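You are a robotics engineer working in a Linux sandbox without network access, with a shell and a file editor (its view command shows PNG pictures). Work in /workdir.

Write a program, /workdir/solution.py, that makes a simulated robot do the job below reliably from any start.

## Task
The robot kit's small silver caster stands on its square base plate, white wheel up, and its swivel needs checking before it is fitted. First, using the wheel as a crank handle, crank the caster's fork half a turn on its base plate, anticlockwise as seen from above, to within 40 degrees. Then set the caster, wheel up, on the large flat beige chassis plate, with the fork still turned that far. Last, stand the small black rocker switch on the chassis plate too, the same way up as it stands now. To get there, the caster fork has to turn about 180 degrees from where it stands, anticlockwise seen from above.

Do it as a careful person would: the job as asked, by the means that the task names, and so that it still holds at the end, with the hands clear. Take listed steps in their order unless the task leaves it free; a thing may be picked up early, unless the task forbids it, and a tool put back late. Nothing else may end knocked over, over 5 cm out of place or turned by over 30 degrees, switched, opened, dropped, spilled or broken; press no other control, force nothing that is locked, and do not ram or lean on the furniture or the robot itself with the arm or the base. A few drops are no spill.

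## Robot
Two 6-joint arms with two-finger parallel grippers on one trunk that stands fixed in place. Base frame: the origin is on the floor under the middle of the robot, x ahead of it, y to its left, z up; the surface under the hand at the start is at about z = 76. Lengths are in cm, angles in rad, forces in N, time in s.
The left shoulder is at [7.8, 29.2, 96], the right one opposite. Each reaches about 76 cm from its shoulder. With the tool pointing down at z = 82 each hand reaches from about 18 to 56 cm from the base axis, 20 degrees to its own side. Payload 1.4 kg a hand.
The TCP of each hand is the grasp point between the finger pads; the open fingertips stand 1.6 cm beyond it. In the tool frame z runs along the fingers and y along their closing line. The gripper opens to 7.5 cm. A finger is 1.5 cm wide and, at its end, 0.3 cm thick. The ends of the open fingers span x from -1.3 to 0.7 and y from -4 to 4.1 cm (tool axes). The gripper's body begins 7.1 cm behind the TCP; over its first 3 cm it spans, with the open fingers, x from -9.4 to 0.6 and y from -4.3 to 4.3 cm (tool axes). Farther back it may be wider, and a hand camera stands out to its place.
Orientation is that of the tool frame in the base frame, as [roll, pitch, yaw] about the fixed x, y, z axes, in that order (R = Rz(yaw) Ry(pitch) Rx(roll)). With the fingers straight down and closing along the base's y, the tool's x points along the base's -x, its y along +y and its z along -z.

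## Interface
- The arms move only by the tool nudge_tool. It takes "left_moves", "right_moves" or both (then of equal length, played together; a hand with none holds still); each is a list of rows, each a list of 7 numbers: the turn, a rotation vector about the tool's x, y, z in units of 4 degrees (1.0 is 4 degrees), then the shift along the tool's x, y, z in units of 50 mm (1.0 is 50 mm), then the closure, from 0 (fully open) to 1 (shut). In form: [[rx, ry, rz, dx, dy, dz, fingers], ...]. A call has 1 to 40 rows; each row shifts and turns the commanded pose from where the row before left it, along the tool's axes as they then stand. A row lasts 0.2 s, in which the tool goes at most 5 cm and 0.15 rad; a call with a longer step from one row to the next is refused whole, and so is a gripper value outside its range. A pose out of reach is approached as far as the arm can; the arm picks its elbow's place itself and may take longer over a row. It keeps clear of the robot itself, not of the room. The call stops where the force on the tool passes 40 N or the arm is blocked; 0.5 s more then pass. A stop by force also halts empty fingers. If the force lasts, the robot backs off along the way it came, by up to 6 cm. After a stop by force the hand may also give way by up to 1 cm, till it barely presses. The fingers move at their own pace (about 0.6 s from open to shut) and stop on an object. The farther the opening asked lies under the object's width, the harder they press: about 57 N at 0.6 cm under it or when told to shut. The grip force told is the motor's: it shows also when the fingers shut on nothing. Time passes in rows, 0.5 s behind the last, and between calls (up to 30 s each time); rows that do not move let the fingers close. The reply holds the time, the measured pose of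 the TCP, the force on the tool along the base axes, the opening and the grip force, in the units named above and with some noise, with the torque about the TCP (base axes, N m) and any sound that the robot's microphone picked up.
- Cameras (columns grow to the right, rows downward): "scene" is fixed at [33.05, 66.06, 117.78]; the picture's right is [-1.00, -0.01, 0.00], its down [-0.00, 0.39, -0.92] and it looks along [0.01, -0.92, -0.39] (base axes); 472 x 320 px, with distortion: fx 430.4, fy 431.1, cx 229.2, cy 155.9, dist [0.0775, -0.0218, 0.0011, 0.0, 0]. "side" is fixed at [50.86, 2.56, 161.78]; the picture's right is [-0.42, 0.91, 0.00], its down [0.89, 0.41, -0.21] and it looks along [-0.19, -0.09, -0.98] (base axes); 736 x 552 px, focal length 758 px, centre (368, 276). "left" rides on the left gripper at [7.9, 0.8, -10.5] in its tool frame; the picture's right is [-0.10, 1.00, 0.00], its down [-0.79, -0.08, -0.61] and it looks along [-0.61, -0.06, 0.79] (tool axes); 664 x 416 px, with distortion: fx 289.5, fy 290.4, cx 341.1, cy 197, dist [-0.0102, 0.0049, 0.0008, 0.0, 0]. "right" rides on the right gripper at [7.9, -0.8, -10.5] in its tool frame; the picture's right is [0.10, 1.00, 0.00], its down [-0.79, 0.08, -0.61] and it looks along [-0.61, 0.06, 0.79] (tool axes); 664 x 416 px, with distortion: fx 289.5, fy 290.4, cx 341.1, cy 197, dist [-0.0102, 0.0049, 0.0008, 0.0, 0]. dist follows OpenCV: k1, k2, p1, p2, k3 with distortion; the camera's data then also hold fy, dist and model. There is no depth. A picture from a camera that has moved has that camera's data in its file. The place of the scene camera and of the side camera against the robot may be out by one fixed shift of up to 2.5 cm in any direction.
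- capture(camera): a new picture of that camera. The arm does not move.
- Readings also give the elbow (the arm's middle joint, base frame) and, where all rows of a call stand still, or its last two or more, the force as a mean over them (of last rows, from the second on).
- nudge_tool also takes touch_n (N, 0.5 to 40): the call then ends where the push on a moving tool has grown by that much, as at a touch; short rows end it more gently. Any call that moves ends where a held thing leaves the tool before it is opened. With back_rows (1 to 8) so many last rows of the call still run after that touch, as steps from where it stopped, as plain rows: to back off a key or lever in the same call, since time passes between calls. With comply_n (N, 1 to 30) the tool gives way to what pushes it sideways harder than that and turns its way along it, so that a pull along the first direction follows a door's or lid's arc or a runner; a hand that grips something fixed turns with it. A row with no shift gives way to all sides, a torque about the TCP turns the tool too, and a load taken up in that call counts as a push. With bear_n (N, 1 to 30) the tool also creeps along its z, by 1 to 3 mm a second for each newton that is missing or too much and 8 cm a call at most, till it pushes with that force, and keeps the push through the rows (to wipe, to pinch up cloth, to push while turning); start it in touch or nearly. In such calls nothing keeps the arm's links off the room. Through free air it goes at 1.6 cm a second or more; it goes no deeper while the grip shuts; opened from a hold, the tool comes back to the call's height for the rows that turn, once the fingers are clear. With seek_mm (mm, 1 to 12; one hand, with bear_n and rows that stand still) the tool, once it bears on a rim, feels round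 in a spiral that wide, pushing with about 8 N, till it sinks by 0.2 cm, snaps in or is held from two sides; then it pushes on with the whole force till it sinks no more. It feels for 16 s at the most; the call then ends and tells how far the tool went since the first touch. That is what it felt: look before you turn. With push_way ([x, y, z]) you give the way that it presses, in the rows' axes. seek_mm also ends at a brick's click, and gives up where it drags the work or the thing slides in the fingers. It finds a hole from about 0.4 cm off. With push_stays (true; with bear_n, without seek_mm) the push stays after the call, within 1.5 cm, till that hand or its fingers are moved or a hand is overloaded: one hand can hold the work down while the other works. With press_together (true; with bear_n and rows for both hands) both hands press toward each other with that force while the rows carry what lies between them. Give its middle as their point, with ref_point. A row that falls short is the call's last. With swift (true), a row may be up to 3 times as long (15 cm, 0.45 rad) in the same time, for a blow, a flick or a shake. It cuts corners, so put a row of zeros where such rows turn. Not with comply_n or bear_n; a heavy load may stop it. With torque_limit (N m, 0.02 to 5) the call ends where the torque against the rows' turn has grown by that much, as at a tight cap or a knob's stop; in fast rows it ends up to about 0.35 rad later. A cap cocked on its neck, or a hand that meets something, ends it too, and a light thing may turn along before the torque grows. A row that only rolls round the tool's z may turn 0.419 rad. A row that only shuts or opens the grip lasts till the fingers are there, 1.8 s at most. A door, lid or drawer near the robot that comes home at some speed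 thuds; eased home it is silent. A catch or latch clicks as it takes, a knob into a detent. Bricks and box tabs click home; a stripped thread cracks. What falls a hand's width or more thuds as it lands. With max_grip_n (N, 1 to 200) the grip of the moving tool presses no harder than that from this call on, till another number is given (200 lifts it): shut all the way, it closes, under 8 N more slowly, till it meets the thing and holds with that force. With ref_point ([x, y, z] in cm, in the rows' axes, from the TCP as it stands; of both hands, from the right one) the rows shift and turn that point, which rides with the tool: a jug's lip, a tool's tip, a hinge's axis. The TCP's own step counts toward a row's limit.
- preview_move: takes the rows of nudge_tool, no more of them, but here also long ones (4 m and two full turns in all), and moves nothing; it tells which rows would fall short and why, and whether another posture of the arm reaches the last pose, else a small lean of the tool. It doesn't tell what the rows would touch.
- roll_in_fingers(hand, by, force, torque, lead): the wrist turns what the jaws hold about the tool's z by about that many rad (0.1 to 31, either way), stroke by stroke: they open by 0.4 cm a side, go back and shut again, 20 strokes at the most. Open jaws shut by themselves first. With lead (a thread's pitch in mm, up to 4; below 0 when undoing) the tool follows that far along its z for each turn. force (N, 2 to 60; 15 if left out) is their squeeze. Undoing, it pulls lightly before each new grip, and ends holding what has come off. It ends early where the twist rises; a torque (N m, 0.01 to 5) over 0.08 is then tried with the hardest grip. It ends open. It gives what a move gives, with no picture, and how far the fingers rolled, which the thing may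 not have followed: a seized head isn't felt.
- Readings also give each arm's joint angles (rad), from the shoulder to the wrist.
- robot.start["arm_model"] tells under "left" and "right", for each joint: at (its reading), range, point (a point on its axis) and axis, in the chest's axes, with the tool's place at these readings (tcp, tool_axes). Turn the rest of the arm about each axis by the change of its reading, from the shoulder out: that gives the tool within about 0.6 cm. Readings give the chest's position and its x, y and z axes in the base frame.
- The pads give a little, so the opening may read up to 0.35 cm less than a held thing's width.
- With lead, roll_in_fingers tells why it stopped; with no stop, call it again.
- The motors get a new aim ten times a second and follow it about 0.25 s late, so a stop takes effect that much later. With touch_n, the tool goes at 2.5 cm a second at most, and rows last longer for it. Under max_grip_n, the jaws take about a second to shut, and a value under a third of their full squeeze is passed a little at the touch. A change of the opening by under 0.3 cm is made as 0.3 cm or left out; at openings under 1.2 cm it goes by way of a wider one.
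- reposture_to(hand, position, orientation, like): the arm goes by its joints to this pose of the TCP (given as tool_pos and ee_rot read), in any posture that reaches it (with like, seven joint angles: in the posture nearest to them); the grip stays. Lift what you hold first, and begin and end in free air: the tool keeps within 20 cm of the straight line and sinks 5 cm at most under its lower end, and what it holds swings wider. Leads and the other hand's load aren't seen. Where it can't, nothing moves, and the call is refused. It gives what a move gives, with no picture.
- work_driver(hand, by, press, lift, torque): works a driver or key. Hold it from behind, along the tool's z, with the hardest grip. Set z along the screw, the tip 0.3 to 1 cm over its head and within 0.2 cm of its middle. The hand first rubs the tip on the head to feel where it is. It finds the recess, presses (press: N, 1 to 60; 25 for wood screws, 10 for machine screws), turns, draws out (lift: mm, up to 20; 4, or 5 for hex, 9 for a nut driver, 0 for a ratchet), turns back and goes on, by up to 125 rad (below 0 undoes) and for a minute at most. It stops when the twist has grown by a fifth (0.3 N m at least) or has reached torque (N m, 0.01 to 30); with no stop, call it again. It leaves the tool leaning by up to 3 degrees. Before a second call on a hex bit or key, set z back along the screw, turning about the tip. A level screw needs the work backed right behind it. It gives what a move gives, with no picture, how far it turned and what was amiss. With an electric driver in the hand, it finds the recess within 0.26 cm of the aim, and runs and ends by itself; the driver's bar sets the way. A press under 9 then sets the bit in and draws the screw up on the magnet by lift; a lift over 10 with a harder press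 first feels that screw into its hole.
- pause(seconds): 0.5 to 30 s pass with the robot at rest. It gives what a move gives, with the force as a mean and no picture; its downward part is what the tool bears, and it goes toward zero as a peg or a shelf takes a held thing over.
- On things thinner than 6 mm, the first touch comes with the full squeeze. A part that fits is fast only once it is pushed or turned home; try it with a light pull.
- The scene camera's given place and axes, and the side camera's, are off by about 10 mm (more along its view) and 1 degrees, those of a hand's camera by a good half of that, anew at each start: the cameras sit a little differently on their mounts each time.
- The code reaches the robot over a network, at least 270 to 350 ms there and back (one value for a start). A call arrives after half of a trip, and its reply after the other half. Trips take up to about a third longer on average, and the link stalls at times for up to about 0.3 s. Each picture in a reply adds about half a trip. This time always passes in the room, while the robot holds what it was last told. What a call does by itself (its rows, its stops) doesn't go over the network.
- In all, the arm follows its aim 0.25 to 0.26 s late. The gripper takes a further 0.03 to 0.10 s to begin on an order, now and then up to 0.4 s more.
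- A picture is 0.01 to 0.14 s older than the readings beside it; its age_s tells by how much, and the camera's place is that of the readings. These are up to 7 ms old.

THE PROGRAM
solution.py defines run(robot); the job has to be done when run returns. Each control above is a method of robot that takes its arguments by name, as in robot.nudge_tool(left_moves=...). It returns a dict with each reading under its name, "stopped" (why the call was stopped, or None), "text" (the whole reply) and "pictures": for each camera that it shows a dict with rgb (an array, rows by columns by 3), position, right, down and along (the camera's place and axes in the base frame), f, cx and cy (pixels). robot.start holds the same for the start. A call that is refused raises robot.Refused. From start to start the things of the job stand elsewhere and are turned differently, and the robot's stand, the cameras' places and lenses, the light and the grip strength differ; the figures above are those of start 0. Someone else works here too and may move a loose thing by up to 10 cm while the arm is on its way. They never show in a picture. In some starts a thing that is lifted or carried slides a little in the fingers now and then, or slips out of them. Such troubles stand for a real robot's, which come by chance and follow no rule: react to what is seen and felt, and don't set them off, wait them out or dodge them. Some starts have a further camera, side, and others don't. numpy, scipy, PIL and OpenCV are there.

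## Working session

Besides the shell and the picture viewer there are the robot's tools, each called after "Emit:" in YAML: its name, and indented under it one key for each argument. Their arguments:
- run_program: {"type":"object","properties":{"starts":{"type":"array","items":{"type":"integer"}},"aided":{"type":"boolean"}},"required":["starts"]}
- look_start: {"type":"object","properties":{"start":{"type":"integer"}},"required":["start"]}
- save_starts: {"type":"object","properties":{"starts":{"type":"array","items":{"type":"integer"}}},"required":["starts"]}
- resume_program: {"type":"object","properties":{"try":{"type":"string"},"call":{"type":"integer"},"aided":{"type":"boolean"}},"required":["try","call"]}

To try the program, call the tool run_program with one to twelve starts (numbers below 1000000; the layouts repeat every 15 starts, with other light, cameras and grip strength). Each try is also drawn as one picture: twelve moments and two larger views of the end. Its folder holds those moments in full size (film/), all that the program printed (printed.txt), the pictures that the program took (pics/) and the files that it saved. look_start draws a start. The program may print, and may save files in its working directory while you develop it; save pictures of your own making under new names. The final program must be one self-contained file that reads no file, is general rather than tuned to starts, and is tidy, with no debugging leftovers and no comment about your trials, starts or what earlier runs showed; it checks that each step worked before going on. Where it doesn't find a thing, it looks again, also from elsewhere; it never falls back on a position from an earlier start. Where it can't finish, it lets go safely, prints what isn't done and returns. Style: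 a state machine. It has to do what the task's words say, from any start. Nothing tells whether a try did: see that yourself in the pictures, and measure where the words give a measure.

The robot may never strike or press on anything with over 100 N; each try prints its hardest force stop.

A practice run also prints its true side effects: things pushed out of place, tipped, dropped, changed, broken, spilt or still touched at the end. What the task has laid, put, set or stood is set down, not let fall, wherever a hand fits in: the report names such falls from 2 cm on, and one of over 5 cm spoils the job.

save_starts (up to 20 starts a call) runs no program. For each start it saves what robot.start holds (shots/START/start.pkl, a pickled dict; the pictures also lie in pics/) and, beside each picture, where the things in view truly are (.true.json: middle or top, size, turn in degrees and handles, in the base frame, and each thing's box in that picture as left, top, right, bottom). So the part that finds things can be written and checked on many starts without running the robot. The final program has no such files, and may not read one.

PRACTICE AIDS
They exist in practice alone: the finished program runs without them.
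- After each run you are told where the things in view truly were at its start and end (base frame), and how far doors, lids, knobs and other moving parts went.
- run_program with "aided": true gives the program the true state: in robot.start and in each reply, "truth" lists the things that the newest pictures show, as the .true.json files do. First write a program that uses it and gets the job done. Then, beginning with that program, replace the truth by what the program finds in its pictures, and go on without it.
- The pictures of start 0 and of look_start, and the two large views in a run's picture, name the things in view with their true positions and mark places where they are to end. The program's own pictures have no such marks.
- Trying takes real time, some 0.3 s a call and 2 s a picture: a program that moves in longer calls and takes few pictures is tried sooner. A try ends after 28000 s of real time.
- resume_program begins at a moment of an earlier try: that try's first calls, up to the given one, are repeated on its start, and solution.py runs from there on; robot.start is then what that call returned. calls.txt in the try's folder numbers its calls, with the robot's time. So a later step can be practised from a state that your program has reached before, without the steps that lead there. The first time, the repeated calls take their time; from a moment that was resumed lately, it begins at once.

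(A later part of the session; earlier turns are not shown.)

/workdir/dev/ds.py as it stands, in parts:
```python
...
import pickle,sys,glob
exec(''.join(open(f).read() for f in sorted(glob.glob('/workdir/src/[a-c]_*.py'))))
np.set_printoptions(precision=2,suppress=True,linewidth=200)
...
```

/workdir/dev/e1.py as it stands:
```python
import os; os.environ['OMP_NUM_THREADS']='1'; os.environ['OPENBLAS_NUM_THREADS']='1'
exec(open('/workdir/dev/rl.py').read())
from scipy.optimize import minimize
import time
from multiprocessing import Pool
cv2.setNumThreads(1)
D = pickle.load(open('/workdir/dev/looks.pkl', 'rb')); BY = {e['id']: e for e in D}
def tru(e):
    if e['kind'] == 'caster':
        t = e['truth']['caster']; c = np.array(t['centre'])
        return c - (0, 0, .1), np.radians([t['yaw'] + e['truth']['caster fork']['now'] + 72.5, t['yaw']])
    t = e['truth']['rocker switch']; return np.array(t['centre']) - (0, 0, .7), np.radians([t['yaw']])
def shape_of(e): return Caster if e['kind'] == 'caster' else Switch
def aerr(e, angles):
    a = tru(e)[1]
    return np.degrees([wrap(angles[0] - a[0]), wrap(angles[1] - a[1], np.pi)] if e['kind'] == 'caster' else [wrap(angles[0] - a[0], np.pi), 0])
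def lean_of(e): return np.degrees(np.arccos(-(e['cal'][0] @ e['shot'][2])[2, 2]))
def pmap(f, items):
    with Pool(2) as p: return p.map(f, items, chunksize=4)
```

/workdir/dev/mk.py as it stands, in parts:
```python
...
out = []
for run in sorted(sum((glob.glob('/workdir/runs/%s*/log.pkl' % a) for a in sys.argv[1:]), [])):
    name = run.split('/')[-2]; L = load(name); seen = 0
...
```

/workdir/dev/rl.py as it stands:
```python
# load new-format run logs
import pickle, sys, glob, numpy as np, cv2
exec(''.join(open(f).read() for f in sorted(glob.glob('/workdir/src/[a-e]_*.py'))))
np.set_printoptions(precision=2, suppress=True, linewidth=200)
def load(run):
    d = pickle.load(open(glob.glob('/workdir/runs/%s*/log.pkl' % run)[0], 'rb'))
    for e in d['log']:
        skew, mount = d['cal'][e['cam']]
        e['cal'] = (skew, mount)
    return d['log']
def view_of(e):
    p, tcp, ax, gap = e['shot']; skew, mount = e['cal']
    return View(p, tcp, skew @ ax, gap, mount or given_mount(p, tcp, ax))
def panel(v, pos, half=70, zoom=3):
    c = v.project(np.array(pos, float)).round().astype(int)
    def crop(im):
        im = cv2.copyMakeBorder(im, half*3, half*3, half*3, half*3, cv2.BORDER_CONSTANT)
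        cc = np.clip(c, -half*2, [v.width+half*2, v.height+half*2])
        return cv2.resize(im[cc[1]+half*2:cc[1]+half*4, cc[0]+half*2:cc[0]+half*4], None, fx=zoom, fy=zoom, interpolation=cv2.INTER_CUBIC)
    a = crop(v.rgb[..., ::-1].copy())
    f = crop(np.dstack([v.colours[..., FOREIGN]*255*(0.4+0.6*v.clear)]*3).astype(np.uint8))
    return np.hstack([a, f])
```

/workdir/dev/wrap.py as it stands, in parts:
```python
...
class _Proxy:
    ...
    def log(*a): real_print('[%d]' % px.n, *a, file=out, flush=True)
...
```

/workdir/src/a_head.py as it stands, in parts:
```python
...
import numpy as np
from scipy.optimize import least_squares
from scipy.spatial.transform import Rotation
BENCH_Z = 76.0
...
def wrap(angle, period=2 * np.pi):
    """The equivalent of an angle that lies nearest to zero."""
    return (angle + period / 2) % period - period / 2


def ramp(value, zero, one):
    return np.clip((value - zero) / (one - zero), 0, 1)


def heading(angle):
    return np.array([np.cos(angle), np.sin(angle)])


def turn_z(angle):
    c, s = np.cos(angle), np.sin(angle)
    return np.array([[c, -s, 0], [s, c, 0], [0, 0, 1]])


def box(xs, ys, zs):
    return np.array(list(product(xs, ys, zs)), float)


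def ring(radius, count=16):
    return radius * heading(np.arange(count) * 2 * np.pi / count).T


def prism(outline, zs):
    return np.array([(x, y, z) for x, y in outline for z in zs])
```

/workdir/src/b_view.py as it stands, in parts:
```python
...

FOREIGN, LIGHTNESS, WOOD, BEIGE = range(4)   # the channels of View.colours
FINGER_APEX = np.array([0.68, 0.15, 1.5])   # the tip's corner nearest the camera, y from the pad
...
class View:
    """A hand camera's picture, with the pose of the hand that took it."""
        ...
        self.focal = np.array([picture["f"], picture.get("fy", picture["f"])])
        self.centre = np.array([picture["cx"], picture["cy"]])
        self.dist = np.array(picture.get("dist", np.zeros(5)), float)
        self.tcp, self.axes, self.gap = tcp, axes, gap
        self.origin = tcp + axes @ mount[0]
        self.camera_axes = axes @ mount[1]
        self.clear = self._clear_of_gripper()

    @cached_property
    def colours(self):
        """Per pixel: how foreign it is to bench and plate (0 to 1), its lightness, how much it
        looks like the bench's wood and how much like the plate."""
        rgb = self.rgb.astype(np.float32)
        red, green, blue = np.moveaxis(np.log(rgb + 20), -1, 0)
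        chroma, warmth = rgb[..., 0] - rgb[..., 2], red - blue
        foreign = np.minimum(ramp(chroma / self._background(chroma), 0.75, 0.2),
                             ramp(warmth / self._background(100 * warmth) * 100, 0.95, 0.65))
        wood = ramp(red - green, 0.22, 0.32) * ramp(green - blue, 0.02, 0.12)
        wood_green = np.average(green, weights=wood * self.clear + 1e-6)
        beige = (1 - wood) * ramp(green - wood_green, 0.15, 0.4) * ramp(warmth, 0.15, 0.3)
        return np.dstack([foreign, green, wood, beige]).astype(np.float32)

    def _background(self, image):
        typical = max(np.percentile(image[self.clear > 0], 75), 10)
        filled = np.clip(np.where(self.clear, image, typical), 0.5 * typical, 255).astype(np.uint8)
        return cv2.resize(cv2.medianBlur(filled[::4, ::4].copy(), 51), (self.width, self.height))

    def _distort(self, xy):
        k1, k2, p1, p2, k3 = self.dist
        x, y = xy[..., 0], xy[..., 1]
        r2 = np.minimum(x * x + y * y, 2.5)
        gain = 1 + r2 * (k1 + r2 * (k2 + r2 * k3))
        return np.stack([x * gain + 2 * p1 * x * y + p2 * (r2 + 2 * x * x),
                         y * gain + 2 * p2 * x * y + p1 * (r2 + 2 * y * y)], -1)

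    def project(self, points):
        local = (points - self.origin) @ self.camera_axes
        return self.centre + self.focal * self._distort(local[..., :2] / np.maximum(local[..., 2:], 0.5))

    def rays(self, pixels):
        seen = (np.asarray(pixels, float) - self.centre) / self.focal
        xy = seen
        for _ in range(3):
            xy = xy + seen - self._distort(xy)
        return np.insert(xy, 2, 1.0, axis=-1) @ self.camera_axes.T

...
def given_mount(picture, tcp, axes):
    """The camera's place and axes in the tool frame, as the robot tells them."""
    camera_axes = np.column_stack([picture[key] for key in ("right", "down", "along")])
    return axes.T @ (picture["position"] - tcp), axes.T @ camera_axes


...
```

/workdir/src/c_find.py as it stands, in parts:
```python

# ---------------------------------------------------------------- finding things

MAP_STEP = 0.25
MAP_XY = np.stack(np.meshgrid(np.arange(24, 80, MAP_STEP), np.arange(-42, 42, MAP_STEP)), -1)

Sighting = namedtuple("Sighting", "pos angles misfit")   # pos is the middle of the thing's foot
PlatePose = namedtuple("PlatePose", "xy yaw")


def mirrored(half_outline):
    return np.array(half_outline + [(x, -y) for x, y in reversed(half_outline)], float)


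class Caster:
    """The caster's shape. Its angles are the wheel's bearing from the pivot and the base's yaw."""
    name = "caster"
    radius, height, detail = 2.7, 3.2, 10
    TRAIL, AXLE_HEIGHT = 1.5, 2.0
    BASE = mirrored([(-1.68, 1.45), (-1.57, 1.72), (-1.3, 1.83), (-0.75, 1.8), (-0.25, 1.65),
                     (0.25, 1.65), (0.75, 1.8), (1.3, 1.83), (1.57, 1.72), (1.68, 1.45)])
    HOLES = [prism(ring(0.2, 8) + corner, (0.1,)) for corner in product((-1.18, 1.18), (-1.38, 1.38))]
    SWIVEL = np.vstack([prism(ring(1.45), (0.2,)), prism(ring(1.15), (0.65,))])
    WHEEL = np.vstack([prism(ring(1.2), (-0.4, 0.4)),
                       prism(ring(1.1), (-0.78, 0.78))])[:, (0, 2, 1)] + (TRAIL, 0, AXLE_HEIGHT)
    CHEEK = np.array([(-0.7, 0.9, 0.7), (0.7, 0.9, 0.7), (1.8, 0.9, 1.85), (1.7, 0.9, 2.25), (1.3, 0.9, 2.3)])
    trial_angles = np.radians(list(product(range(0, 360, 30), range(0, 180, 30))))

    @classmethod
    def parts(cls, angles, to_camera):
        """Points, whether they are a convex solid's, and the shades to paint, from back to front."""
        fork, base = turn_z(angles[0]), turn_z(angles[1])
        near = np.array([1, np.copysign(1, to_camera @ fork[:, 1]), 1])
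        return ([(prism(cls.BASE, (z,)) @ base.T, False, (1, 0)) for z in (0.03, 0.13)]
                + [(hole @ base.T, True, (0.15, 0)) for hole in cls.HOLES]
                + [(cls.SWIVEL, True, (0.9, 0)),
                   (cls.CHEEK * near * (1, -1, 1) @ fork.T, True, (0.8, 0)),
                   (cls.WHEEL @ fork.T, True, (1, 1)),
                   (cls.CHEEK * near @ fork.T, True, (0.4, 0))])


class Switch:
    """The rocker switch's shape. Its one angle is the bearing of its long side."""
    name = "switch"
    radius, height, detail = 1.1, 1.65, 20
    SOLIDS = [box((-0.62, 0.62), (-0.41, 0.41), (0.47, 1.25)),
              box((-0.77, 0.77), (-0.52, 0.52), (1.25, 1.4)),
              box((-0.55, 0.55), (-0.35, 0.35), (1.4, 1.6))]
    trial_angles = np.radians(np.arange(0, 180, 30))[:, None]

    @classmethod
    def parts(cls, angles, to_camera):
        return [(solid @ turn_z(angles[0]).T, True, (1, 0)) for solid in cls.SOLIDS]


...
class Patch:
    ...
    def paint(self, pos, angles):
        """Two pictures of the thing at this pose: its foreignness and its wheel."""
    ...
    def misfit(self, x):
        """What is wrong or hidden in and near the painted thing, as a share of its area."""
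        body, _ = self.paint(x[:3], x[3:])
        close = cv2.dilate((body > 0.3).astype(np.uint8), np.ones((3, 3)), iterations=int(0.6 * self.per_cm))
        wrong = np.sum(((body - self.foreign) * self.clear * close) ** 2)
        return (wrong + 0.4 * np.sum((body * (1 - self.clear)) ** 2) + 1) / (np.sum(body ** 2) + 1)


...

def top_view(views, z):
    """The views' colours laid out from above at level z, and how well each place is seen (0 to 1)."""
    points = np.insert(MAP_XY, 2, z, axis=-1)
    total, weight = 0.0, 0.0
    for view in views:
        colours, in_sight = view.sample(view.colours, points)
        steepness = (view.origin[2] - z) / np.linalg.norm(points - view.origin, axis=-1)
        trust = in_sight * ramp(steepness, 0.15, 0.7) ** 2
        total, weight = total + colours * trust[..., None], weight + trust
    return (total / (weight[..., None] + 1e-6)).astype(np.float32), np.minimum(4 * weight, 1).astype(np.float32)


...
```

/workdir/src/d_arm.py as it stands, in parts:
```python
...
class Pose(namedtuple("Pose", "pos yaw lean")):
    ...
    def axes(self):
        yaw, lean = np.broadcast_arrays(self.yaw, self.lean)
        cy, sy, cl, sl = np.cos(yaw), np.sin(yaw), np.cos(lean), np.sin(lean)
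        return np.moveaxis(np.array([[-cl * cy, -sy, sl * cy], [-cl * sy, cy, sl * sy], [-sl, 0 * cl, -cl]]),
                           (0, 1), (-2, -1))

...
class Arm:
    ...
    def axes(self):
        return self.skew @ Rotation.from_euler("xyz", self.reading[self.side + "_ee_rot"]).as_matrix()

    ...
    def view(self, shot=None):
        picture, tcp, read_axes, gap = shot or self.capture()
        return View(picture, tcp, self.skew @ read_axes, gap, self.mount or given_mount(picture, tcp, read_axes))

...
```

View /workdir/v/s.png

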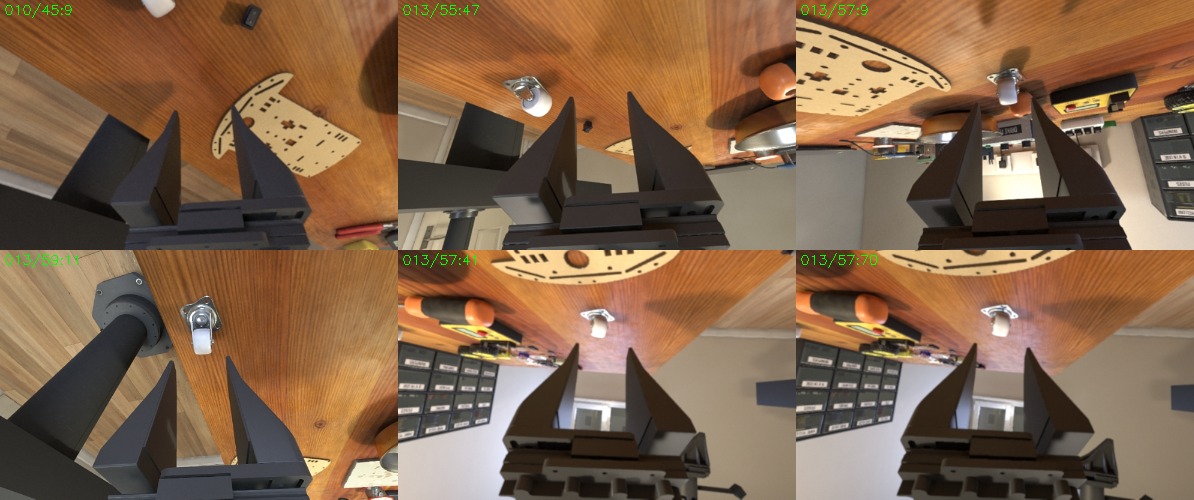

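```bash
cd /workdir; cat > dev/p2.py <<'EOF'
exec(open('/workdir/dev/e1.py').read())
def squared_gradient(image):
    g = cv2.Sobel(image, cv2.CV_32F, 1, 0) + 1j * cv2.Sobel(image, cv2.CV_32F, 0, 1)
    return (g * g).sum(-1)
def correlate(image, kernel): return cv2.filter2D(image, -1, kernel, borderType=cv2.BORDER_CONSTANT)
class P2(Patch):
    LAM = 1.0
    def __init__(s, view, shape, pos, slack, detail):
        s.view, s.shape, s.pos = view, shape, pos
        middle = pos + (0, 0, shape.height / 2)
        per_cm = view.focal[0] / max((middle - view.origin) @ view.camera_axes[:, 2], 5.0)
        s.zoom = min(detail / per_cm, 2.0); s.per_cm = per_cm * s.zoom
        s.size = 2 * int((1.35 * shape.radius + 0.3 + slack) * s.per_cm)
        s.corner = view.project(middle) - s.size / 2 / s.zoom
        warp = np.column_stack([np.eye(2) / s.zoom, s.corner]); flags = cv2.INTER_LINEAR | cv2.WARP_INVERSE_MAP
        if not hasattr(view, 'tones'):
            r, g, b = np.moveaxis(np.log(view.rgb.astype(np.float32) + 20), -1, 0); view.tones = np.dstack([g, 1.5 * (r - b), view.colours[..., FOREIGN]])
        im = cv2.warpAffine(cv2.GaussianBlur(view.tones, (0, 0), 0.55 / min(s.zoom, 1)), warp, (s.size,) * 2, flags=flags, borderMode=cv2.BORDER_REPLICATE)
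        s.clear = cv2.warpAffine(view.clear, warp, (s.size,) * 2, flags=flags).astype(np.float32)
        s.rgb = cv2.warpAffine(view.rgb, warp, (s.size,) * 2, flags=flags, borderMode=cv2.BORDER_REPLICATE)
        s.foreign = im[..., 2].copy(); e = squared_gradient(im[..., :2].copy()); z = max(s.zoom, 1)
        s.edges = e / (cv2.GaussianBlur(np.abs(e), (0, 0), 2 * z) + (0.25 / z) ** 2) * s.clear
    def templates(s, x):
        body, wheel = s.paint(x[:3], x[3:])
        m = squared_gradient(np.dstack([body, wheel])); d = body - cv2.GaussianBlur(body, (0, 0), 0.25 * s.shape.radius * s.per_cm)
        return m / (np.abs(m).sum() + 1e-6), d / ((d * body).sum() + 1e-6)
    def scores(s, x):
        m, d = s.templates(x); return np.vdot(m, s.edges).real, np.vdot(d, s.foreign * s.clear)
    def score(s, x, lam): a, b = s.scores(x); return a + lam * b
    def slide(s, angles, rise, lam):
        middle = s.pos + (0, 0, s.shape.height / 2); ray = middle - s.view.origin
        pos = s.pos - ray / np.linalg.norm(ray) * rise
        m, d = s.templates(np.r_[pos, angles])
        f = correlate(s.edges.real.copy(), m.real.copy()) + correlate(s.edges.imag.copy(), m.imag.copy()) + lam * correlate(s.foreign * s.clear, d)
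        _, best, _, at = cv2.minMaxLoc(f); shift = (np.array(at) - s.size // 2) / s.zoom
        ray2 = s.view.rays(s.view.project(middle) + shift)
        return best, np.r_[s.view.origin + ray2 * ((pos + (0, 0, s.shape.height / 2) - s.view.origin) @ s.view.camera_axes[:, 2]) - (0, 0, s.shape.height / 2), angles]
    def polish(s, x, lam, n=250):
        ray = x[:3] - s.view.origin; dist = np.linalg.norm(ray); ray /= dist
        u = np.cross(ray, s.view.camera_axes[:, 1]); u /= np.linalg.norm(u)
        B = np.zeros((len(x),) * 2); B[:3, :3] = np.array([u, np.cross(ray, u), ray * 0.5 * dist / s.shape.radius]) / s.per_cm
        B[3:, 3:] = np.eye(len(x) - 3) * 1.5 / s.shape.radius / s.per_cm
        r = minimize(lambda y: -s.score(x + y @ B, lam), np.zeros(len(x)), method='Nelder-Mead', options=dict(initial_simplex=np.vstack([np.zeros(len(x)), 1.5 * np.eye(len(x))]), xatol=0.1, fatol=0.002, maxfev=n))
        return -r.fun, x + r.x @ B
def overlay(p, x, z=3):
    im = cv2.resize(p.rgb[..., ::-1], None, fx=z, fy=z, interpolation=cv2.INTER_CUBIC).copy()
    for pts, convex, sh in p.shape.parts(x[3:], p.view.origin - x[:3]):
        q = (((p.view.project(x[:3] + pts) - p.corner) * p.zoom + .5) * z - .5)
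        q = (q * 16).round().astype(np.int32)
        cv2.polylines(im, [cv2.convexHull(q) if convex else q], True, (0, 255, 0), 1, cv2.LINE_AA, 4)
    return im
def sheet(ims, n=4, size=320):
    ims = [cv2.resize(i, (size, size), interpolation=cv2.INTER_AREA) for i in ims]
    while len(ims) % n: ims.append(ims[0] * 0)
    cv2.imwrite('/workdir/v/s.png', np.vstack([np.hstack(ims[i:i + n]) for i in range(0, len(ims), n)]))
EOF
cat > dev/e10.py <<'EOF'
exec(open('/workdir/dev/p2.py').read())
det, lam = float(sys.argv[1]), float(sys.argv[2])
C=pickle.load(open('/workdir/dev/cand.pkl','rb'))
def one(e):
    v=view_of(e); pos,ang=tru(e); rng=np.random.default_rng(len(e['id'])+int(e['id'].split(':')[1]))
    spot=pos+np.r_[rng.normal(size=2)*.4,0]; t=time.time()
    p=P2(v,Caster,spot,1.6,det)
    st=sorted((p.slide(a,r,lam) for a in Caster.trial_angles for r in(1.0,)),key=lambda f:-f[0])
    ch=[]
    for _,x in st:
        if all(abs(wrap(x[3]-y[3]))>.6 or abs(wrap(x[4]-y[4],np.pi))>.6 for y in ch): ch.append(x)
        if len(ch)==6: break
    out=[]
    for k,x in enumerate(ch):
        s1,x1=P2(v,Caster,x[:3],.3,det).polish(x,lam,120)
        q=P2(v,Caster,x1[:3],.3,16); s2,x2=q.polish(x1,0); 
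        out.append(dict(k=k,s1=s1,x1=x1,s2=s2,x2=x2,mis=q.misfit(x2),d=q.scores(x2)[1]))
    return e['id'],out,time.time()-t
hard=[i for i,o in C.items() if np.abs(aerr(BY[i],o[0]['x3'][3:])).max()>10 and i not in('010/45:9','013/55:47')]
hard=[i for i in hard if lean_of(BY[i])>22][::2]+[i for i in hard if lean_of(BY[i])<=22][::3]+['013/59:11','013/57:9']
R=pmap(one,[BY[i] for i in dict.fromkeys(hard)]); print(len(R),'t',np.mean([r[2] for r in R]))
import collections
ok=lambda i,c:np.abs(aerr(BY[i],c['x2'][3:])).max()<12
print('first',collections.Counter(next((n for n,c in enumerate(o) if ok(i,c)),None) for i,o,_ in R))
print('by s1',collections.Counter(next((n for n,c in enumerate(sorted(o,key=lambda c:-c['s1'])) if ok(i,c)),None) for i,o,_ in R))
for i,o,_ in R:
    c=max(o,key=lambda c:c['s2']+.5*c['d'])
    if not ok(i,c): print(i,round(lean_of(BY[i])),aerr(BY[i],c['x2'][3:]).round(0),c['x2'][:3]-tru(BY[i])[0],'%.2f %.2f %.2f'%(c['s2'],c['d'],c['mis']))
EOF
for a in "5 1" "7 1" "7 0.3"; do echo == $a; python3 dev/e10.py $a; done
```

```text
== 5 1
46 t 1.0353686705879543
first Counter({1: 24, 0: 20, 4: 1, 2: 1})
by s1 Counter({0: 40, 1: 5, 3: 1})
013/57:20 40 [ 6. 89.] [-0.22  0.14 -0.31] 1.01 0.57 0.20
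013/57:31 46 [  7. -90.] [-0.86 -0.35  0.41] 0.99 0.58 0.35
013/57:89 50 [  7. -89.] [-0.86 -0.71  0.47] 0.94 0.53 0.37
== 7 1
46 t 1.0652484271837317
first Counter({1: 29, 0: 16, 4: 1})
by s1 Counter({0: 44, 1: 2})
013/57:20 40 [ 6. 88.] [-0.14  0.06 -0.38] 1.00 0.56 0.20
013/57:31 46 [  7. -89.] [-0.87 -0.38  0.43] 0.98 0.58 0.35
013/57:50 45 [  7. -86.] [-0.73 -0.57  0.43] 1.00 0.65 0.29
== 7 0.3
46 t 1.0088313610657402
first Counter({1: 28, 0: 16, None: 1, 5: 1})
by s1 Counter({0: 41, 1: 4, None: 1})
013/57:31 46 [ 8. 90.] [-0.88 -0.35  0.42] 0.97 0.58 0.35
013/57:89 50 [  7. -89.] [-0.86 -0.86  0.51] 0.93 0.54 0.37
```

```bash
cd /workdir; cp -r src src_v1; python3 - <<'EOF'
import re
s=open('src/b_view.py').read()
s=s.replace("FOREIGN, LIGHTNESS, WOOD, BEIGE = range(4)   # the channels of View.colours","FOREIGN, WOOD, BEIGE = range(3)             # the channels of View.colours")
old=s[s.index("    @cached_property\n    def colours"):s.index("    def _background")]
new='''    @cached_property
    def colours(self):
        """Per pixel, from 0 to 1: how foreign it is to bench and plate, how much it looks like
        the bench's wood and how much like the plate."""
        rgb = self.rgb.astype(np.float32)
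        red, green, blue = np.moveaxis(np.log(rgb + 20), -1, 0)
        chroma, warmth = rgb[..., 0] - rgb[..., 2], red - blue
        foreign = np.minimum(ramp(chroma / self._background(chroma), 0.75, 0.2),
                             ramp(warmth / self._background(100 * warmth) * 100, 0.95, 0.65))
        wood = ramp(red - green, 0.22, 0.32) * ramp(green - blue, 0.02, 0.12)
        wood_green = np.average(green, weights=wood * self.clear + 1e-6)
        beige = (1 - wood) * ramp(green - wood_green, 0.15, 0.4) * ramp(warmth, 0.15, 0.3)
        return np.dstack([foreign, wood, beige]).astype(np.float32)

    @cached_property
    def tones(self):
        """Per pixel: its lightness, its warmth and how foreign it is."""
        red, green, blue = np.moveaxis(np.log(self.rgb.astype(np.float32) + 20), -1, 0)
        return np.dstack([green, 1.5 * (red - blue), self.colours[..., FOREIGN]])

'''
s=s.replace(old,new); open('src/b_view.py','w').write(s)
s=open('src/a_head.py').read().replace("import least_squares","import least_squares, minimize"); open('src/a_head.py','w').write(s)

s=open('src/c_find.py').read()
head='''
# ---------------------------------------------------------------- finding things

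MAP_STEP = 0.25
MAP_XY = np.stack(np.meshgrid(np.arange(24, 80, MAP_STEP), np.arange(-42, 42, MAP_STEP)), -1)

Sighting = namedtuple("Sighting", "shape pos angles score")   # pos is the middle of the thing's foot
PlatePose = namedtuple("PlatePose", "xy yaw")


def mirrored(half_outline):
    return np.array(half_outline + [(x, -y) for x, y in reversed(half_outline)], float)


class CasterShape:
    """The caster. Its angles are the wheel's bearing from the pivot and the base's yaw."""
    name = "caster"
    radius, height, detail = 2.7, 3.2, 15
    periods = np.array([2 * np.pi, np.pi])
    TRAIL, AXLE_HEIGHT = 1.5, 2.0
    BASE = mirrored([(-1.68, 1.45), (-1.57, 1.72), (-1.3, 1.83), (-0.75, 1.8), (-0.25, 1.65),
                     (0.25, 1.65), (0.75, 1.8), (1.3, 1.83), (1.57, 1.72), (1.68, 1.45)])
    HOLES = [prism(ring(0.2, 8) + corner, (0.1,)) for corner in product((-1.18, 1.18), (-1.38, 1.38))]
    SWIVEL = np.vstack([prism(ring(1.45), (0.2,)), prism(ring(1.15), (0.65,))])
    WHEEL = np.vstack([prism(ring(1.2), (-0.4, 0.4)),
                       prism(ring(1.1), (-0.78, 0.78))])[:, (0, 2, 1)] + (TRAIL, 0, AXLE_HEIGHT)
    CHEEK = np.array([(-0.7, 0.9, 0.7), (0.7, 0.9, 0.7), (1.8, 0.9, 1.85), (1.7, 0.9, 2.25), (1.3, 0.9, 2.3)])
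    BASE_PARTS = [prism(BASE, (0.03,)), prism(BASE, (0.13,))]

    def parts(self, angles, to_camera):
        """Points, whether they are a convex solid's, and two shades to paint, from back to front."""
        fork, base = turn_z(angles[0]), turn_z(angles[1])
        near = np.array([1, np.copysign(1, to_camera @ fork[:, 1]), 1])
        return ([(outline @ base.T, False, (1, 0)) for outline in self.BASE_PARTS]
                + [(hole @ base.T, True, (0.15, 0)) for hole in self.HOLES]
                + [(self.SWIVEL, True, (0.9, 0)),
                   (self.CHEEK * near * (1, -1, 1) @ fork.T, True, (0.8, 0)),
                   (self.WHEEL @ fork.T, True, (1, 1)),
                   (self.CHEEK * near @ fork.T, True, (0.4, 0))])


class SwitchShape:
    """The rocker switch, turned about its axis and then tipped towards its bearing, its one angle.
    Unturned, its long side lies along the bearing."""
    name = "switch"
    radius, height, detail = 1.1, 1.6, 28
    FLANGE = np.array([0, 0, 1.33])
    # From the foot up: the terminals, the body, the flange and the rocker, with their shades.
    BLOCKS = [(box((-0.03, 0.03), (-0.2, 0.2), (0.0, 0.47)), 0.7, 0.8),
              (box((-0.62, 0.62), (-0.41, 0.41), (0.47, 1.25)), 0.8, 0.0),
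              (box((-0.77, 0.77), (-0.52, 0.52), (1.25, 1.4)), 1.0, 0.4),
              (box((-0.55, 0.55), (-0.35, 0.35), (1.4, 1.6)), 1.0, 0.4)]

    def __init__(self, turn, tilt):
        self.tilt, self.axes = tilt, Rotation.from_euler("zy", (turn, tilt)).as_matrix()
        self.periods = np.array([2 * np.pi if tilt else np.pi])
        lowest = min((block @ self.axes[2]).min() for block, *_ in self.BLOCKS)
        self.foot = np.array([-0.95 * np.sin(tilt), 0, -lowest])

    def place(self, points):
        return points @ self.axes.T + self.foot

    def parts(self, angles, to_camera):
        turn = turn_z(angles[0])
        order = 1 if to_camera @ turn @ self.axes[:, 2] > 0 else -1
        return [(self.place(block) @ turn.T, True, shades) for block, *shades in self.BLOCKS[::order]]


CASTER = CasterShape()
SWITCH, SWITCH_ON_END, SWITCH_ON_SIDE = SwitchShape(0, 0), SwitchShape(0, 1.41), SwitchShape(np.pi / 2, 1.44)


def squared_gradient(image):
    """Edges as complex numbers whose angle is twice the edge's, so that their sign doesn't matter."""
    gradient = cv2.Sobel(image, cv2.CV_32F, 1, 0) + 1j * cv2.Sobel(image, cv2.CV_32F, 0, 1)
    return np.sum(gradient ** 2, -1)


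def correlate(image, kernel):
    return cv2.filter2D(np.ascontiguousarray(image), -1, np.ascontiguousarray(kernel), borderType=cv2.BORDER_CONSTANT)


class Patch:
    """The piece of a view round one spot, to which a thing's painted shape is compared: by its
    edges, which are exact, and as a blob of foreign colour, which is seen from farther off."""
    OVERSAMPLE = 3

    def __init__(self, view, shape, pos, fineness, slack):
        self.view, self.shape, self.lift = view, shape, np.array([0, 0, shape.height / 2])
        self.middle = pos + self.lift
        self.depth = max((self.middle - view.origin) @ view.camera_axes[:, 2], 5.0)
        self.zoom = min(fineness * shape.detail * self.depth / view.focal[0], 2.0)
        self.per_cm, self.blur = self.zoom * view.focal[0] / self.depth, max(self.zoom, 1)
        self.size = 2 * int((1.35 * shape.radius + 0.3 + slack) * self.per_cm + 2)
        self.corner = view.project(self.middle) - self.size / 2 / self.zoom
        warp = np.column_stack([np.eye(2) / self.zoom, self.corner])
        flags = cv2.INTER_LINEAR | cv2.WARP_INVERSE_MAP
        tones = cv2.warpAffine(cv2.GaussianBlur(view.tones, (0, 0), 0.55 / min(self.zoom, 1)), warp,
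                               (self.size,) * 2, flags=flags, borderMode=cv2.BORDER_REPLICATE)
        clear = cv2.warpAffine(view.clear, warp, (self.size,) * 2, flags=flags)
        edges = squared_gradient(tones[..., :2].copy())
        self.edges = clear * edges / (cv2.GaussianBlur(np.abs(edges), (0, 0), 2 * self.blur) + (0.25 / self.blur) ** 2)
        self.foreign = clear * tones[..., 2]

    def templates(self, pos, angles):
        """The edges and the blob that the thing makes at this pose."""
        parts = self.shape.parts(angles, self.view.origin - pos)
        pixels = (self.view.project(pos + np.vstack([part[0] for part in parts])) - self.corner) * self.zoom
        pixels = np.round(((pixels + 0.5) * self.OVERSAMPLE - 0.5) * 16).astype(np.int32)
        canvas = np.zeros((self.size * self.OVERSAMPLE,) * 2 + (2,), np.uint8)
        for points, convex, shades in parts:
            outline, pixels = pixels[:len(points)], pixels[len(points):]
            cv2.fillPoly(canvas, [cv2.convexHull(outline) if convex else outline],
                         [255.0 * shade for shade in shades], shift=4)
        small = cv2.resize(canvas, (self.size,) * 2, interpolation=cv2.INTER_AREA).astype(np.float32) / 255
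        painted = cv2.GaussianBlur(small, (0, 0), 0.8 * self.blur)
        edges, body = squared_gradient(painted), painted[..., 0].copy()
        blob = body - cv2.GaussianBlur(body, (0, 0), 0.25 * self.shape.radius * self.per_cm)
        return edges / (np.abs(edges).sum() + 1), blob / (np.vdot(blob, body) + 1)

    def score(self, pos, angles, blob_weight):
        edges, blob = self.templates(pos, angles)
        return np.vdot(edges, self.edges).real + blob_weight * np.vdot(blob, self.foreign)

    def slide(self, angles):
        """The best place in the patch for the thing at these angles."""
        edges, blob = self.templates(self.middle - self.lift, angles)
        scores = (correlate(self.edges.real, edges.real) + correlate(self.edges.imag, edges.imag)
                  + correlate(self.foreign, blob))
        _, score, _, pixel = cv2.minMaxLoc(scores)
        ray = self.view.rays(self.corner + np.array(pixel) / self.zoom)
        return Sighting(self.shape, self.view.origin + self.depth * ray - self.lift, np.array(angles), score)

    def polish(self, start, blob_weight):
        """The best pose near a given one; its depth is held loosely to the level of the bench."""
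        right, down, _ = self.view.camera_axes.T
        count = 3 + len(start.angles)
        steps = np.eye(count) * 1.5 / self.shape.radius / self.per_cm
        steps[:3, :3] = np.array([right, down, 0.5 * (self.middle - self.view.origin) / self.shape.radius]) / self.per_cm

        def pose(x):
            return np.split(np.append(start.pos, start.angles) + x @ steps, [3])

        def cost(x):
            pos, angles = pose(x)
            return 0.02 * (pos[2] - SEEN_LEVEL) ** 2 - self.score(pos, angles, blob_weight)

        options = dict(initial_simplex=1.5 * np.eye(count + 1, count, -1), xatol=0.1, fatol=0.002, maxfev=200)
        best = minimize(cost, np.zeros(count), method="Nelder-Mead", options=options)
        return Sighting(self.shape, *pose(best.x), -best.fun + (1 - blob_weight) * self.blob_score(*pose(best.x)))

    def blob_score(self, pos, angles):
        return np.vdot(self.templates(pos, angles)[1], self.foreign)


SEEN_LEVEL = BENCH_Z + 0.4


def fit_shape(views, shape, spot):
    """The pose near a spot in which a shape best explains the views, as the first one shows it."""
    def score(fits):
        return np.mean([fit.score for fit in fits])

    patches = [Patch(view, shape, np.append(spot[:2], SEEN_LEVEL), 0.5, slack=1.6) for view in views]
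    trials = product(*(np.arange(0, period - 0.1, np.pi / 6) for period in shape.periods))
    candidates = []
    for fits in sorted(([patch.slide(angles) for patch in patches] for angles in trials), key=score, reverse=True):
        if all(np.abs(wrap(fits[0].angles - other[0].angles, shape.periods)).max() > 0.6 for other in candidates):
            candidates.append(fits)
    for count, fineness, blob_weight in ((2 * len(shape.periods), 0.5, 1.0), (2, 1.0, 0.0)):
        candidates = [[Patch(view, shape, fit.pos, fineness, slack=0.3).polish(fit, blob_weight)
                       for view, fit in zip(views, fits)] for fits in candidates[:count]]
        candidates.sort(key=score, reverse=True)
    return candidates[0][0]._replace(score=score(candidates[0]))


'''
rest=s[s.index("def top_view"):]
open('src/c_find.py','w').write(head+rest)
EOF
cat > dev/v1.py <<'EOF'
import os; os.environ['OMP_NUM_THREADS']='1'; os.environ['OPENBLAS_NUM_THREADS']='1'
import pickle, sys, glob, numpy as np, cv2, time
from multiprocessing import Pool
exec(''.join(open(f).read() for f in sorted(glob.glob('/workdir/src/[a-c]_*.py'))))
np.set_printoptions(precision=2, suppress=True, linewidth=200); cv2.setNumThreads(1)
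def load(run):
    d = pickle.load(open(glob.glob('/workdir/runs/%s*/log.pkl' % run)[0], 'rb'))
    for e in d['log']: e['cal'] = d['cal'][e['cam']]
    return d['log']
def view_of(e):
    p, tcp, ax, gap = e['shot']; skew, mount = e['cal']
    return View(p, tcp, skew @ ax, gap, mount or given_mount(p, tcp, ax))
def tru(e, kind=None):
    """true (shape, pos, angles)"""
    if (kind or e['kind']) == 'caster':
        t = e['truth']['caster']; c = np.array(t['centre'])
        return Sighting(CASTER, c - (0, 0, .1), np.radians([t['yaw'] + e['truth']['caster fork']['now'] + 72.5, t['yaw']]), 0)
    t = e['truth']['rocker switch']; c = np.array(t['centre'])
    if t.get('tilt', 0) < 30: return Sighting(SWITCH, c - (0, 0, .7), np.radians([t['yaw']]), 0)
    r = e['truth']['rocker']; d = np.array(r['centre']) - c; ax = np.array(r['axis'])
    if abs(ax[2]) < .5:
        h = np.cross(ax, (0, 0, 1)); h *= np.sign(h @ d); b = np.arctan2(h[1], h[0]); shape = SWITCH_ON_END; z = c[2] - .68
    else:
        h = -ax * np.sign(ax[2]); b0 = np.arctan2(d[1], d[0]); y = np.radians(t['yaw']) + np.pi / 2; b = b0 + wrap(y - b0, np.pi); shape = SWITCH_ON_SIDE; z = c[2] - .45
    return Sighting(shape, np.r_[c[:2] + .25 * heading(b), z], np.array([b]), 0)
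def aerr(s, t): return np.degrees(wrap(s.angles - t.angles, t.shape.periods))
def lean_of(e): return np.degrees(np.arccos(-(e['cal'][0] @ e['shot'][2])[2, 2]))
def pmap(f, items):
    with Pool(2) as p: return p.map(f, items, chunksize=2)
SH = [SWITCH, SWITCH_ON_END, SWITCH_ON_SIDE, CASTER]
def pack(s): return s._replace(shape=SH.index(s.shape))
def unpack(s): return s._replace(shape=SH[s.shape])
def overlay(v, s, size=260, gamma=.7, draw=True):
    p = Patch(v, s.shape, s.pos, 1, 0); z = size / p.size
    im = cv2.warpAffine(v.rgb[..., ::-1].copy(), np.column_stack([np.eye(2) / p.zoom / z, p.corner + (.5 / z - .5) / p.zoom]), (size, size), flags=cv2.INTER_CUBIC | cv2.WARP_INVERSE_MAP)
    im = (255 * (im / 255.) ** gamma).astype(np.uint8)
    for pts, convex, sh in s.shape.parts(s.angles, v.origin - s.pos) if draw else []:
        q = ((((v.project(s.pos + pts) - p.corner) * p.zoom + .5) * z - .5) * 16).round().astype(np.int32)
        cv2.polylines(im, [cv2.convexHull(q) if convex else q], True, (0, 255, 0), 1, cv2.LINE_AA, 4)
    return im
def label(im, t): cv2.putText(im, t, (4, 16), 0, .5, (0, 255, 255), 1); return im
def sheet(ims, n=5):
    while len(ims) % n: ims.append(ims[0] * 0)
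    cv2.imwrite('/workdir/v/s.png', np.vstack([np.hstack(ims[i:i + n]) for i in range(0, len(ims), n)]))
def looks():
    D = pickle.load(open('/workdir/dev/looks.pkl', 'rb')); return D, {e['id']: e for e in D}
EOF
cat > dev/v2.py <<'EOF'
exec(open('/workdir/dev/v1.py').read())
D,BY=looks(); S=[e for e in D if e['kind']=='switch']
def one(e):
    v=view_of(e); t=tru(e); t0=time.time(); r=[pack(fit_shape([v],sh,t.pos)) for sh in SH[:3]]; return r,time.time()-t0
R=pmap(one,S); print('time',np.mean([r[1] for r in R])); ims=[]
for e,(r,_) in zip(S,R):
    t=tru(e); k=SH.index(t.shape); s=unpack(r[k]); sc=np.array([x.score for x in r]); mg=sc[k]-np.delete(sc,k).max()
    print(e['id'],k,'l%.0f z%.1f'%(lean_of(e),e['shot'][1][2]),sc,'%.2f'%mg,s.pos-t.pos,aerr(s,t).round(0))
    if mg<.12 or k: ims.append(label(overlay(view_of(e),s),e['id']))
sheet(ims[:20])
EOF
python3 dev/v2.py
```

```text
time 0.7876324490325092
010/45:34 0 l10 z82.8 [2.36 1.89 1.52] 0.47 [ 0.67  0.33 -1.04] [1.]
010/45:35 0 l10 z80.3 [2.37 2.06 1.43] 0.30 [ 0.67  0.44 -0.89] [0.]
010/45:36 0 l9 z82.6 [2.36 2.03 1.46] 0.32 [-0.    0.21 -0.08] [1.]
010/45:37 0 l10 z82.6 [2.36 2.11 1.53] 0.25 [ 0.81 -0.62 -0.12] [-1.]
010/45:38 0 l10 z80.5 [2.34 2.02 1.4 ] 0.32 [ 0.67 -0.52 -0.11] [0.]
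010/45:41 0 l9 z82.8 [1.73 1.55 0.99] 0.19 [ 0.21 -0.11 -0.37] [-0.]
010/45:50 0 l1 z85.3 [2.15 1.69 1.39] 0.47 [ 0.12 -0.36 -0.49] [-1.]
011/46:24 0 l20 z82.6 [2.42 2.22 1.53] 0.19 [ 0.25  0.94 -0.28] [1.]
011/46:25 0 l20 z80.7 [2.35 2.02 1.34] 0.33 [ 0.1   0.73 -0.01] [0.]
011/46:27 0 l20 z83.0 [2.65 2.28 1.71] 0.36 [ 0.47  0.21 -0.51] [0.]
011/46:28 0 l30 z84.8 [1.97 1.29 0.95] 0.68 [ 0.32  0.19 -0.28] [0.]
011/46:37 0 l16 z85.2 [2.08 1.6  1.27] 0.47 [ 0.49 -0.04 -0.56] [2.]
011/47:29 0 l5 z82.4 [2.5  2.07 1.68] 0.43 [ 0.5  -0.51 -0.61] [-2.]
011/47:30 0 l5 z80.4 [2.57 2.03 1.68] 0.54 [ 0.54 -0.55 -0.61] [-2.]
011/47:31 0 l5 z82.6 [2.49 1.96 1.64] 0.53 [-0.11 -1.47 -0.19] [-2.]
011/47:32 0 l10 z83.1 [2.45 2.19 1.54] 0.26 [ 1.33 -0.38 -1.06] [-1.]
011/47:33 0 l9 z80.2 [2.46 2.17 1.54] 0.29 [ 1.13 -0.49 -0.65] [-2.]
011/47:35 0 l8 z83.0 [2.58 2.13 1.69] 0.45 [ 0.78  0.05 -1.1 ] [-2.]
011/47:36 0 l1 z85.0 [2.42 1.39 1.9 ] 0.51 [ 0.22 -0.51 -1.22] [-1.]
011/48:24 0 l20 z82.8 [2.44 2.26 1.45] 0.18 [ 0.96 -0.02 -0.57] [0.]
011/48:25 0 l20 z80.1 [2.46 2.28 1.34] 0.18 [ 1.04  0.16 -0.59] [0.]
011/48:28 0 l20 z82.7 [2.48 2.22 1.31] 0.26 [ 0.85  0.07 -0.77] [0.]
011/48:29 0 l15 z84.9 [2.46 1.98 1.37] 0.48 [ 0.58 -0.08 -0.93] [-0.]
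011/49:25 0 l0 z83.7 [2.41 2.03 1.63] 0.38 [ 0.38  1.04 -0.28] [1.]
011/50:25 0 l15 z82.4 [2.58 2.24 1.62] 0.33 [0.3  1.01 0.06] [2.]
011/50:26 0 l15 z80.8 [2.58 2.27 1.62] 0.31 [ 0.3   0.87 -0.1 ] [1.]
011/50:28 0 l14 z82.8 [2.69 2.12 1.78] 0.57 [ 0.59  0.33 -0.37] [1.]
011/50:29 0 l1 z85.4 [2.79 2.15 1.76] 0.63 [ 0.48  0.15 -0.8 ] [1.]
011/51:25 0 l25 z82.8 [2.31 2.25 1.32] 0.05 [-0.06 -0.13 -1.21] [3.]
011/51:26 0 l25 z80.0 [2.22 2.01 1.25] 0.22 [ 0.13 -0.2  -1.18] [3.]
011/51:29 0 l25 z83.0 [2.16 2.01 1.24] 0.15 [ 0.76  0.13 -1.18] [3.]
011/51:30 0 l1 z85.3 [2.21 1.96 1.41] 0.25 [ 0.22 -0.19 -0.92] [-0.]
011/52:54 0 l0 z83.1 [2.49 2.13 1.63] 0.36 [ 0.46 -0.27 -0.33] [-2.]
011/52:55 0 l1 z80.7 [2.53 1.92 1.63] 0.61 [ 0.38 -0.3  -0.23] [-3.]
011/52:56 0 l1 z83.4 [2.49 2.09 1.61] 0.40 [ 0.15 -1.1  -0.25] [-2.]
011/52:57 0 l5 z83.1 [2.39 1.92 1.6 ] 0.47 [ 0.04  0.9  -0.76] [1.]
011/52:58 0 l5 z82.6 [2.41 1.96 1.57] 0.45 [ 0.06  0.78 -0.83] [2.]
011/52:59 0 l5 z80.2 [2.42 1.98 1.52] 0.44 [ 0.07  0.77 -0.59] [1.]
011/52:61 0 l4 z82.5 [2.54 1.97 1.65] 0.57 [ 0.37  0.26 -1.07] [0.]
011/52:62 0 l1 z85.1 [2.31 1.91 1.58] 0.41 [ 0.4  -0.13 -1.12] [0.]
013/49:22 0 l5 z83.2 [2.32 1.84 1.54] 0.48 [ 0.29  1.   -0.12] [2.]
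013/49:23 0 l16 z83.5 [2.3  1.44 2.  ] 0.31 [-0.07  1.91 -0.27] [2.]
013/49:24 0 l15 z80.6 [2.16 1.39 1.96] 0.20 [-0.05  1.87 -0.17] [2.]
013/49:27 0 l14 z83.5 [2.35 1.27 2.03] 0.32 [ 0.38  1.11 -0.54] [3.]
013/49:28 0 l1 z85.3 [2.55 1.79 1.49] 0.76 [ 0.64  0.52 -1.16] [1.]
013/53:22 0 l20 z83.1 [2.37 1.54 2.  ] 0.38 [ 1.08  1.15 -0.7 ] [2.]
013/53:23 0 l21 z80.3 [2.32 1.5  2.07] 0.24 [ 0.87  0.98 -0.43] [2.]
013/53:24 0 l19 z80.7 [2.36 1.51 2.1 ] 0.26 [ 0.83  0.95 -0.3 ] [1.]
013/53:27 0 l20 z82.9 [2.24 1.51 2.18] 0.06 [ 1.12  0.5  -0.8 ] [1.]
013/53:28 0 l1 z85.6 [2.38 1.38 1.88] 0.49 [ 0.48  0.14 -1.13] [1.]
013/54:21 0 l5 z82.9 [2.35 1.91 1.59] 0.45 [ 0.18 -0.34 -0.23] [-0.]
013/54:22 0 l5 z81.0 [2.32 1.83 1.57] 0.49 [ 0.12 -0.3  -0.07] [0.]
013/54:24 0 l5 z82.8 [2.67 2.14 1.74] 0.54 [ 0.25 -0.33 -0.83] [-0.]
013/54:25 0 l16 z85.6 [2.32 1.1  1.74] 0.59 [ 0.43  0.19 -0.79] [-1.]
013/55:71 0 l10 z83.3 [2.44 2.14 1.61] 0.30 [ 0.34  1.15 -0.46] [1.]
013/55:72 0 l10 z80.8 [2.44 2.19 1.56] 0.25 [ 0.17  1.29 -0.27] [1.]
013/55:74 0 l9 z83.1 [2.7  2.2  1.76] 0.49 [ 0.58  0.84 -0.57] [1.]
013/55:75 0 l1 z85.5 [2.55 1.83 1.66] 0.72 [ 0.25  0.45 -0.75] [-0.]
013/56:22 0 l1 z82.7 [2.44 2.11 1.59] 0.34 [-0.17  0.25 -0.51] [0.]
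013/56:23 0 l0 z80.7 [2.42 1.95 1.56] 0.46 [-0.1   0.15 -0.42] [0.]
013/56:26 0 l1 z83.0 [2.82 2.19 1.73] 0.63 [-0.1   0.3  -0.67] [-0.]
013/56:27 0 l1 z85.6 [2.72 1.74 1.76] 0.96 [ 0.17  0.08 -0.52] [-2.]
013/58:26 0 l6 z82.9 [2.34 1.83 1.63] 0.51 [ 0.4  -0.36 -0.66] [0.]
013/58:27 0 l6 z80.3 [2.41 1.9  1.55] 0.52 [ 0.35 -0.56 -0.59] [-1.]
013/58:28 1 l4 z83.0 [1.69 2.02 1.31] 0.32 [ 0.84 -0.75 -1.19] [3.]
013/58:29 1 l15 z83.1 [1.82 2.12 1.25] 0.30 [ 0.19  0.06 -0.25] [-0.]
013/58:30 1 l15 z80.7 [1.92 2.12 1.27] 0.20 [ 0.05  0.15 -0.13] [0.]
013/58:33 1 l14 z83.2 [1.9  2.18 1.27] 0.28 [ 0.18  0.12 -0.18] [0.]
013/58:34 1 l0 z85.5 [1.55 1.94 1.47] 0.39 [-0.03 -0.03 -0.54] [4.]
013/59:109 0 l30 z83.0 [2.24 2.02 1.38] 0.23 [ 1.37 -0.54 -1.06] [-2.]
013/59:110 0 l30 z80.5 [2.34 1.89 1.33] 0.45 [ 1.08 -0.41 -0.78] [-2.]
013/59:112 0 l30 z82.5 [2.22 1.79 1.11] 0.43 [ 1.04  0.31 -1.46] [-1.]
013/59:113 0 l29 z84.6 [2.33 2.08 1.52] 0.25 [ 0.56 -0.09 -1.19] [-1.]
```

```bash
cd /workdir; cat > dev/v3.py <<'EOF'
exec(open('/workdir/dev/v1.py').read())
D,BY=looks(); mode=sys.argv[1]
def tones(self):
    rgb=self.rgb.astype(np.float32); r,g,b=np.moveaxis(rgb,-1,0)
    if mode=='log': R,G,B=np.log([r+20,g+20,b+20]); return np.dstack([G,1.5*(R-B),self.colours[...,0]])
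    m=cv2.blur(g,(41,41))+20
    w=float(sys.argv[2])
    return np.dstack([g/m,w*(r-b)/m,self.colours[...,0]])
View.tones=cached_property(tones); View.tones.__set_name__(View,'tones')
S=[e for e in D if e['kind']=='switch']; C=[e for e in D if e['kind']=='caster' and e['id'] not in('010/45:9','013/55:47')][::4]
def one(e):
    v=view_of(e); t=tru(e); return [pack(fit_shape([v],sh,t.pos)) for sh in (SH[:3] if e['kind']=='switch' else SH[3:])]
R=pmap(one,S); o=[]
for e,r in zip(S,R):
    t=tru(e); k=SH.index(t.shape); s=unpack(r[k]); sc=np.array([x.score for x in r]); o.append([sc[k],sc[k]-np.delete(sc,k).max(),(s.pos-t.pos)[2],abs(aerr(s,t)[0]),t.pos[2]>76.15])
o=np.array(o); print('switch score,margin,dz,da\n',np.percentile(o[:,:4],[0,5,50,95,100],axis=0),'dz bench %.2f plate %.2f'%(o[o[:,4]==0,2].mean(),o[o[:,4]==1,2].mean()))
R=pmap(one,C); o=np.array([[r[0].score,(r[0].pos-tru(e).pos)[2],*np.abs(aerr(r[0],tru(e)))] for e,r in zip(C,R)]); print('caster\n',np.percentile(o,[0,5,50,95,100],axis=0),[(e['id'],round(lean_of(e))) for e,x in zip(C,o) if x[2:].max()>12])
EOF
for m in log "lin 1.0" "lin 0.6"; do echo == $m; python3 dev/v3.py $m; done
```

```text
== log
switch score,margin,dz,da
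 [[ 1.73  0.05 -1.46  0.  ]
 [ 2.05  0.18 -1.19  0.05]
 [ 2.38  0.38 -0.57  1.1 ]
 [ 2.7   0.65 -0.09  2.92]
 [ 2.82  0.96  0.06  3.51]] dz bench -0.48 plate -0.79
caster
 [[ 1.39 -0.41  0.03  0.  ]
 [ 1.8  -0.2   0.13  0.08]
 [ 2.25  0.3   1.66  0.75]
 [ 2.42  0.82  5.89  2.85]
 [ 2.49  1.43 27.12 82.38]] [('010/45:21', 0), ('011/51:22', 6), ('013/57:50', 45)]
== lin 1.0
switch score,margin,dz,da
 [[ 1.77  0.05 -1.13  0.01]
 [ 2.15  0.2  -0.9   0.07]
 [ 2.5   0.43 -0.28  1.07]
 [ 2.79  0.75  0.18  2.63]
 [ 2.94  1.06  0.32  5.12]] dz bench -0.15 plate -0.48
caster
 [[ 1.37 -0.55  0.05  0.01]
 [ 1.74 -0.28  0.19  0.16]
 [ 2.2   0.2   1.77  0.75]
 [ 2.34  0.79  5.12  3.62]
 [ 2.41  1.33 13.72 88.52]] [('013/55:44', 30), ('013/57:148', 45)]
== lin 0.6
switch score,margin,dz,da
 [[ 1.63  0.03 -1.18  0.  ]
 [ 2.03  0.18 -0.87  0.12]
 [ 2.48  0.43 -0.26  0.95]
 [ 2.81  0.75  0.22  2.69]
 [ 2.96  1.09  0.34  4.85]] dz bench -0.15 plate -0.47
caster
 [[ 1.54 -0.49  0.    0.01]
 [ 1.67 -0.22  0.19  0.08]
 [ 2.11  0.18  1.88  0.95]
 [ 2.29  0.82  5.18  4.36]
 [ 2.39  1.3   9.24 88.97]] [('013/53:18', 15), ('013/55:24', 0), ('013/57:148', 45)]
```

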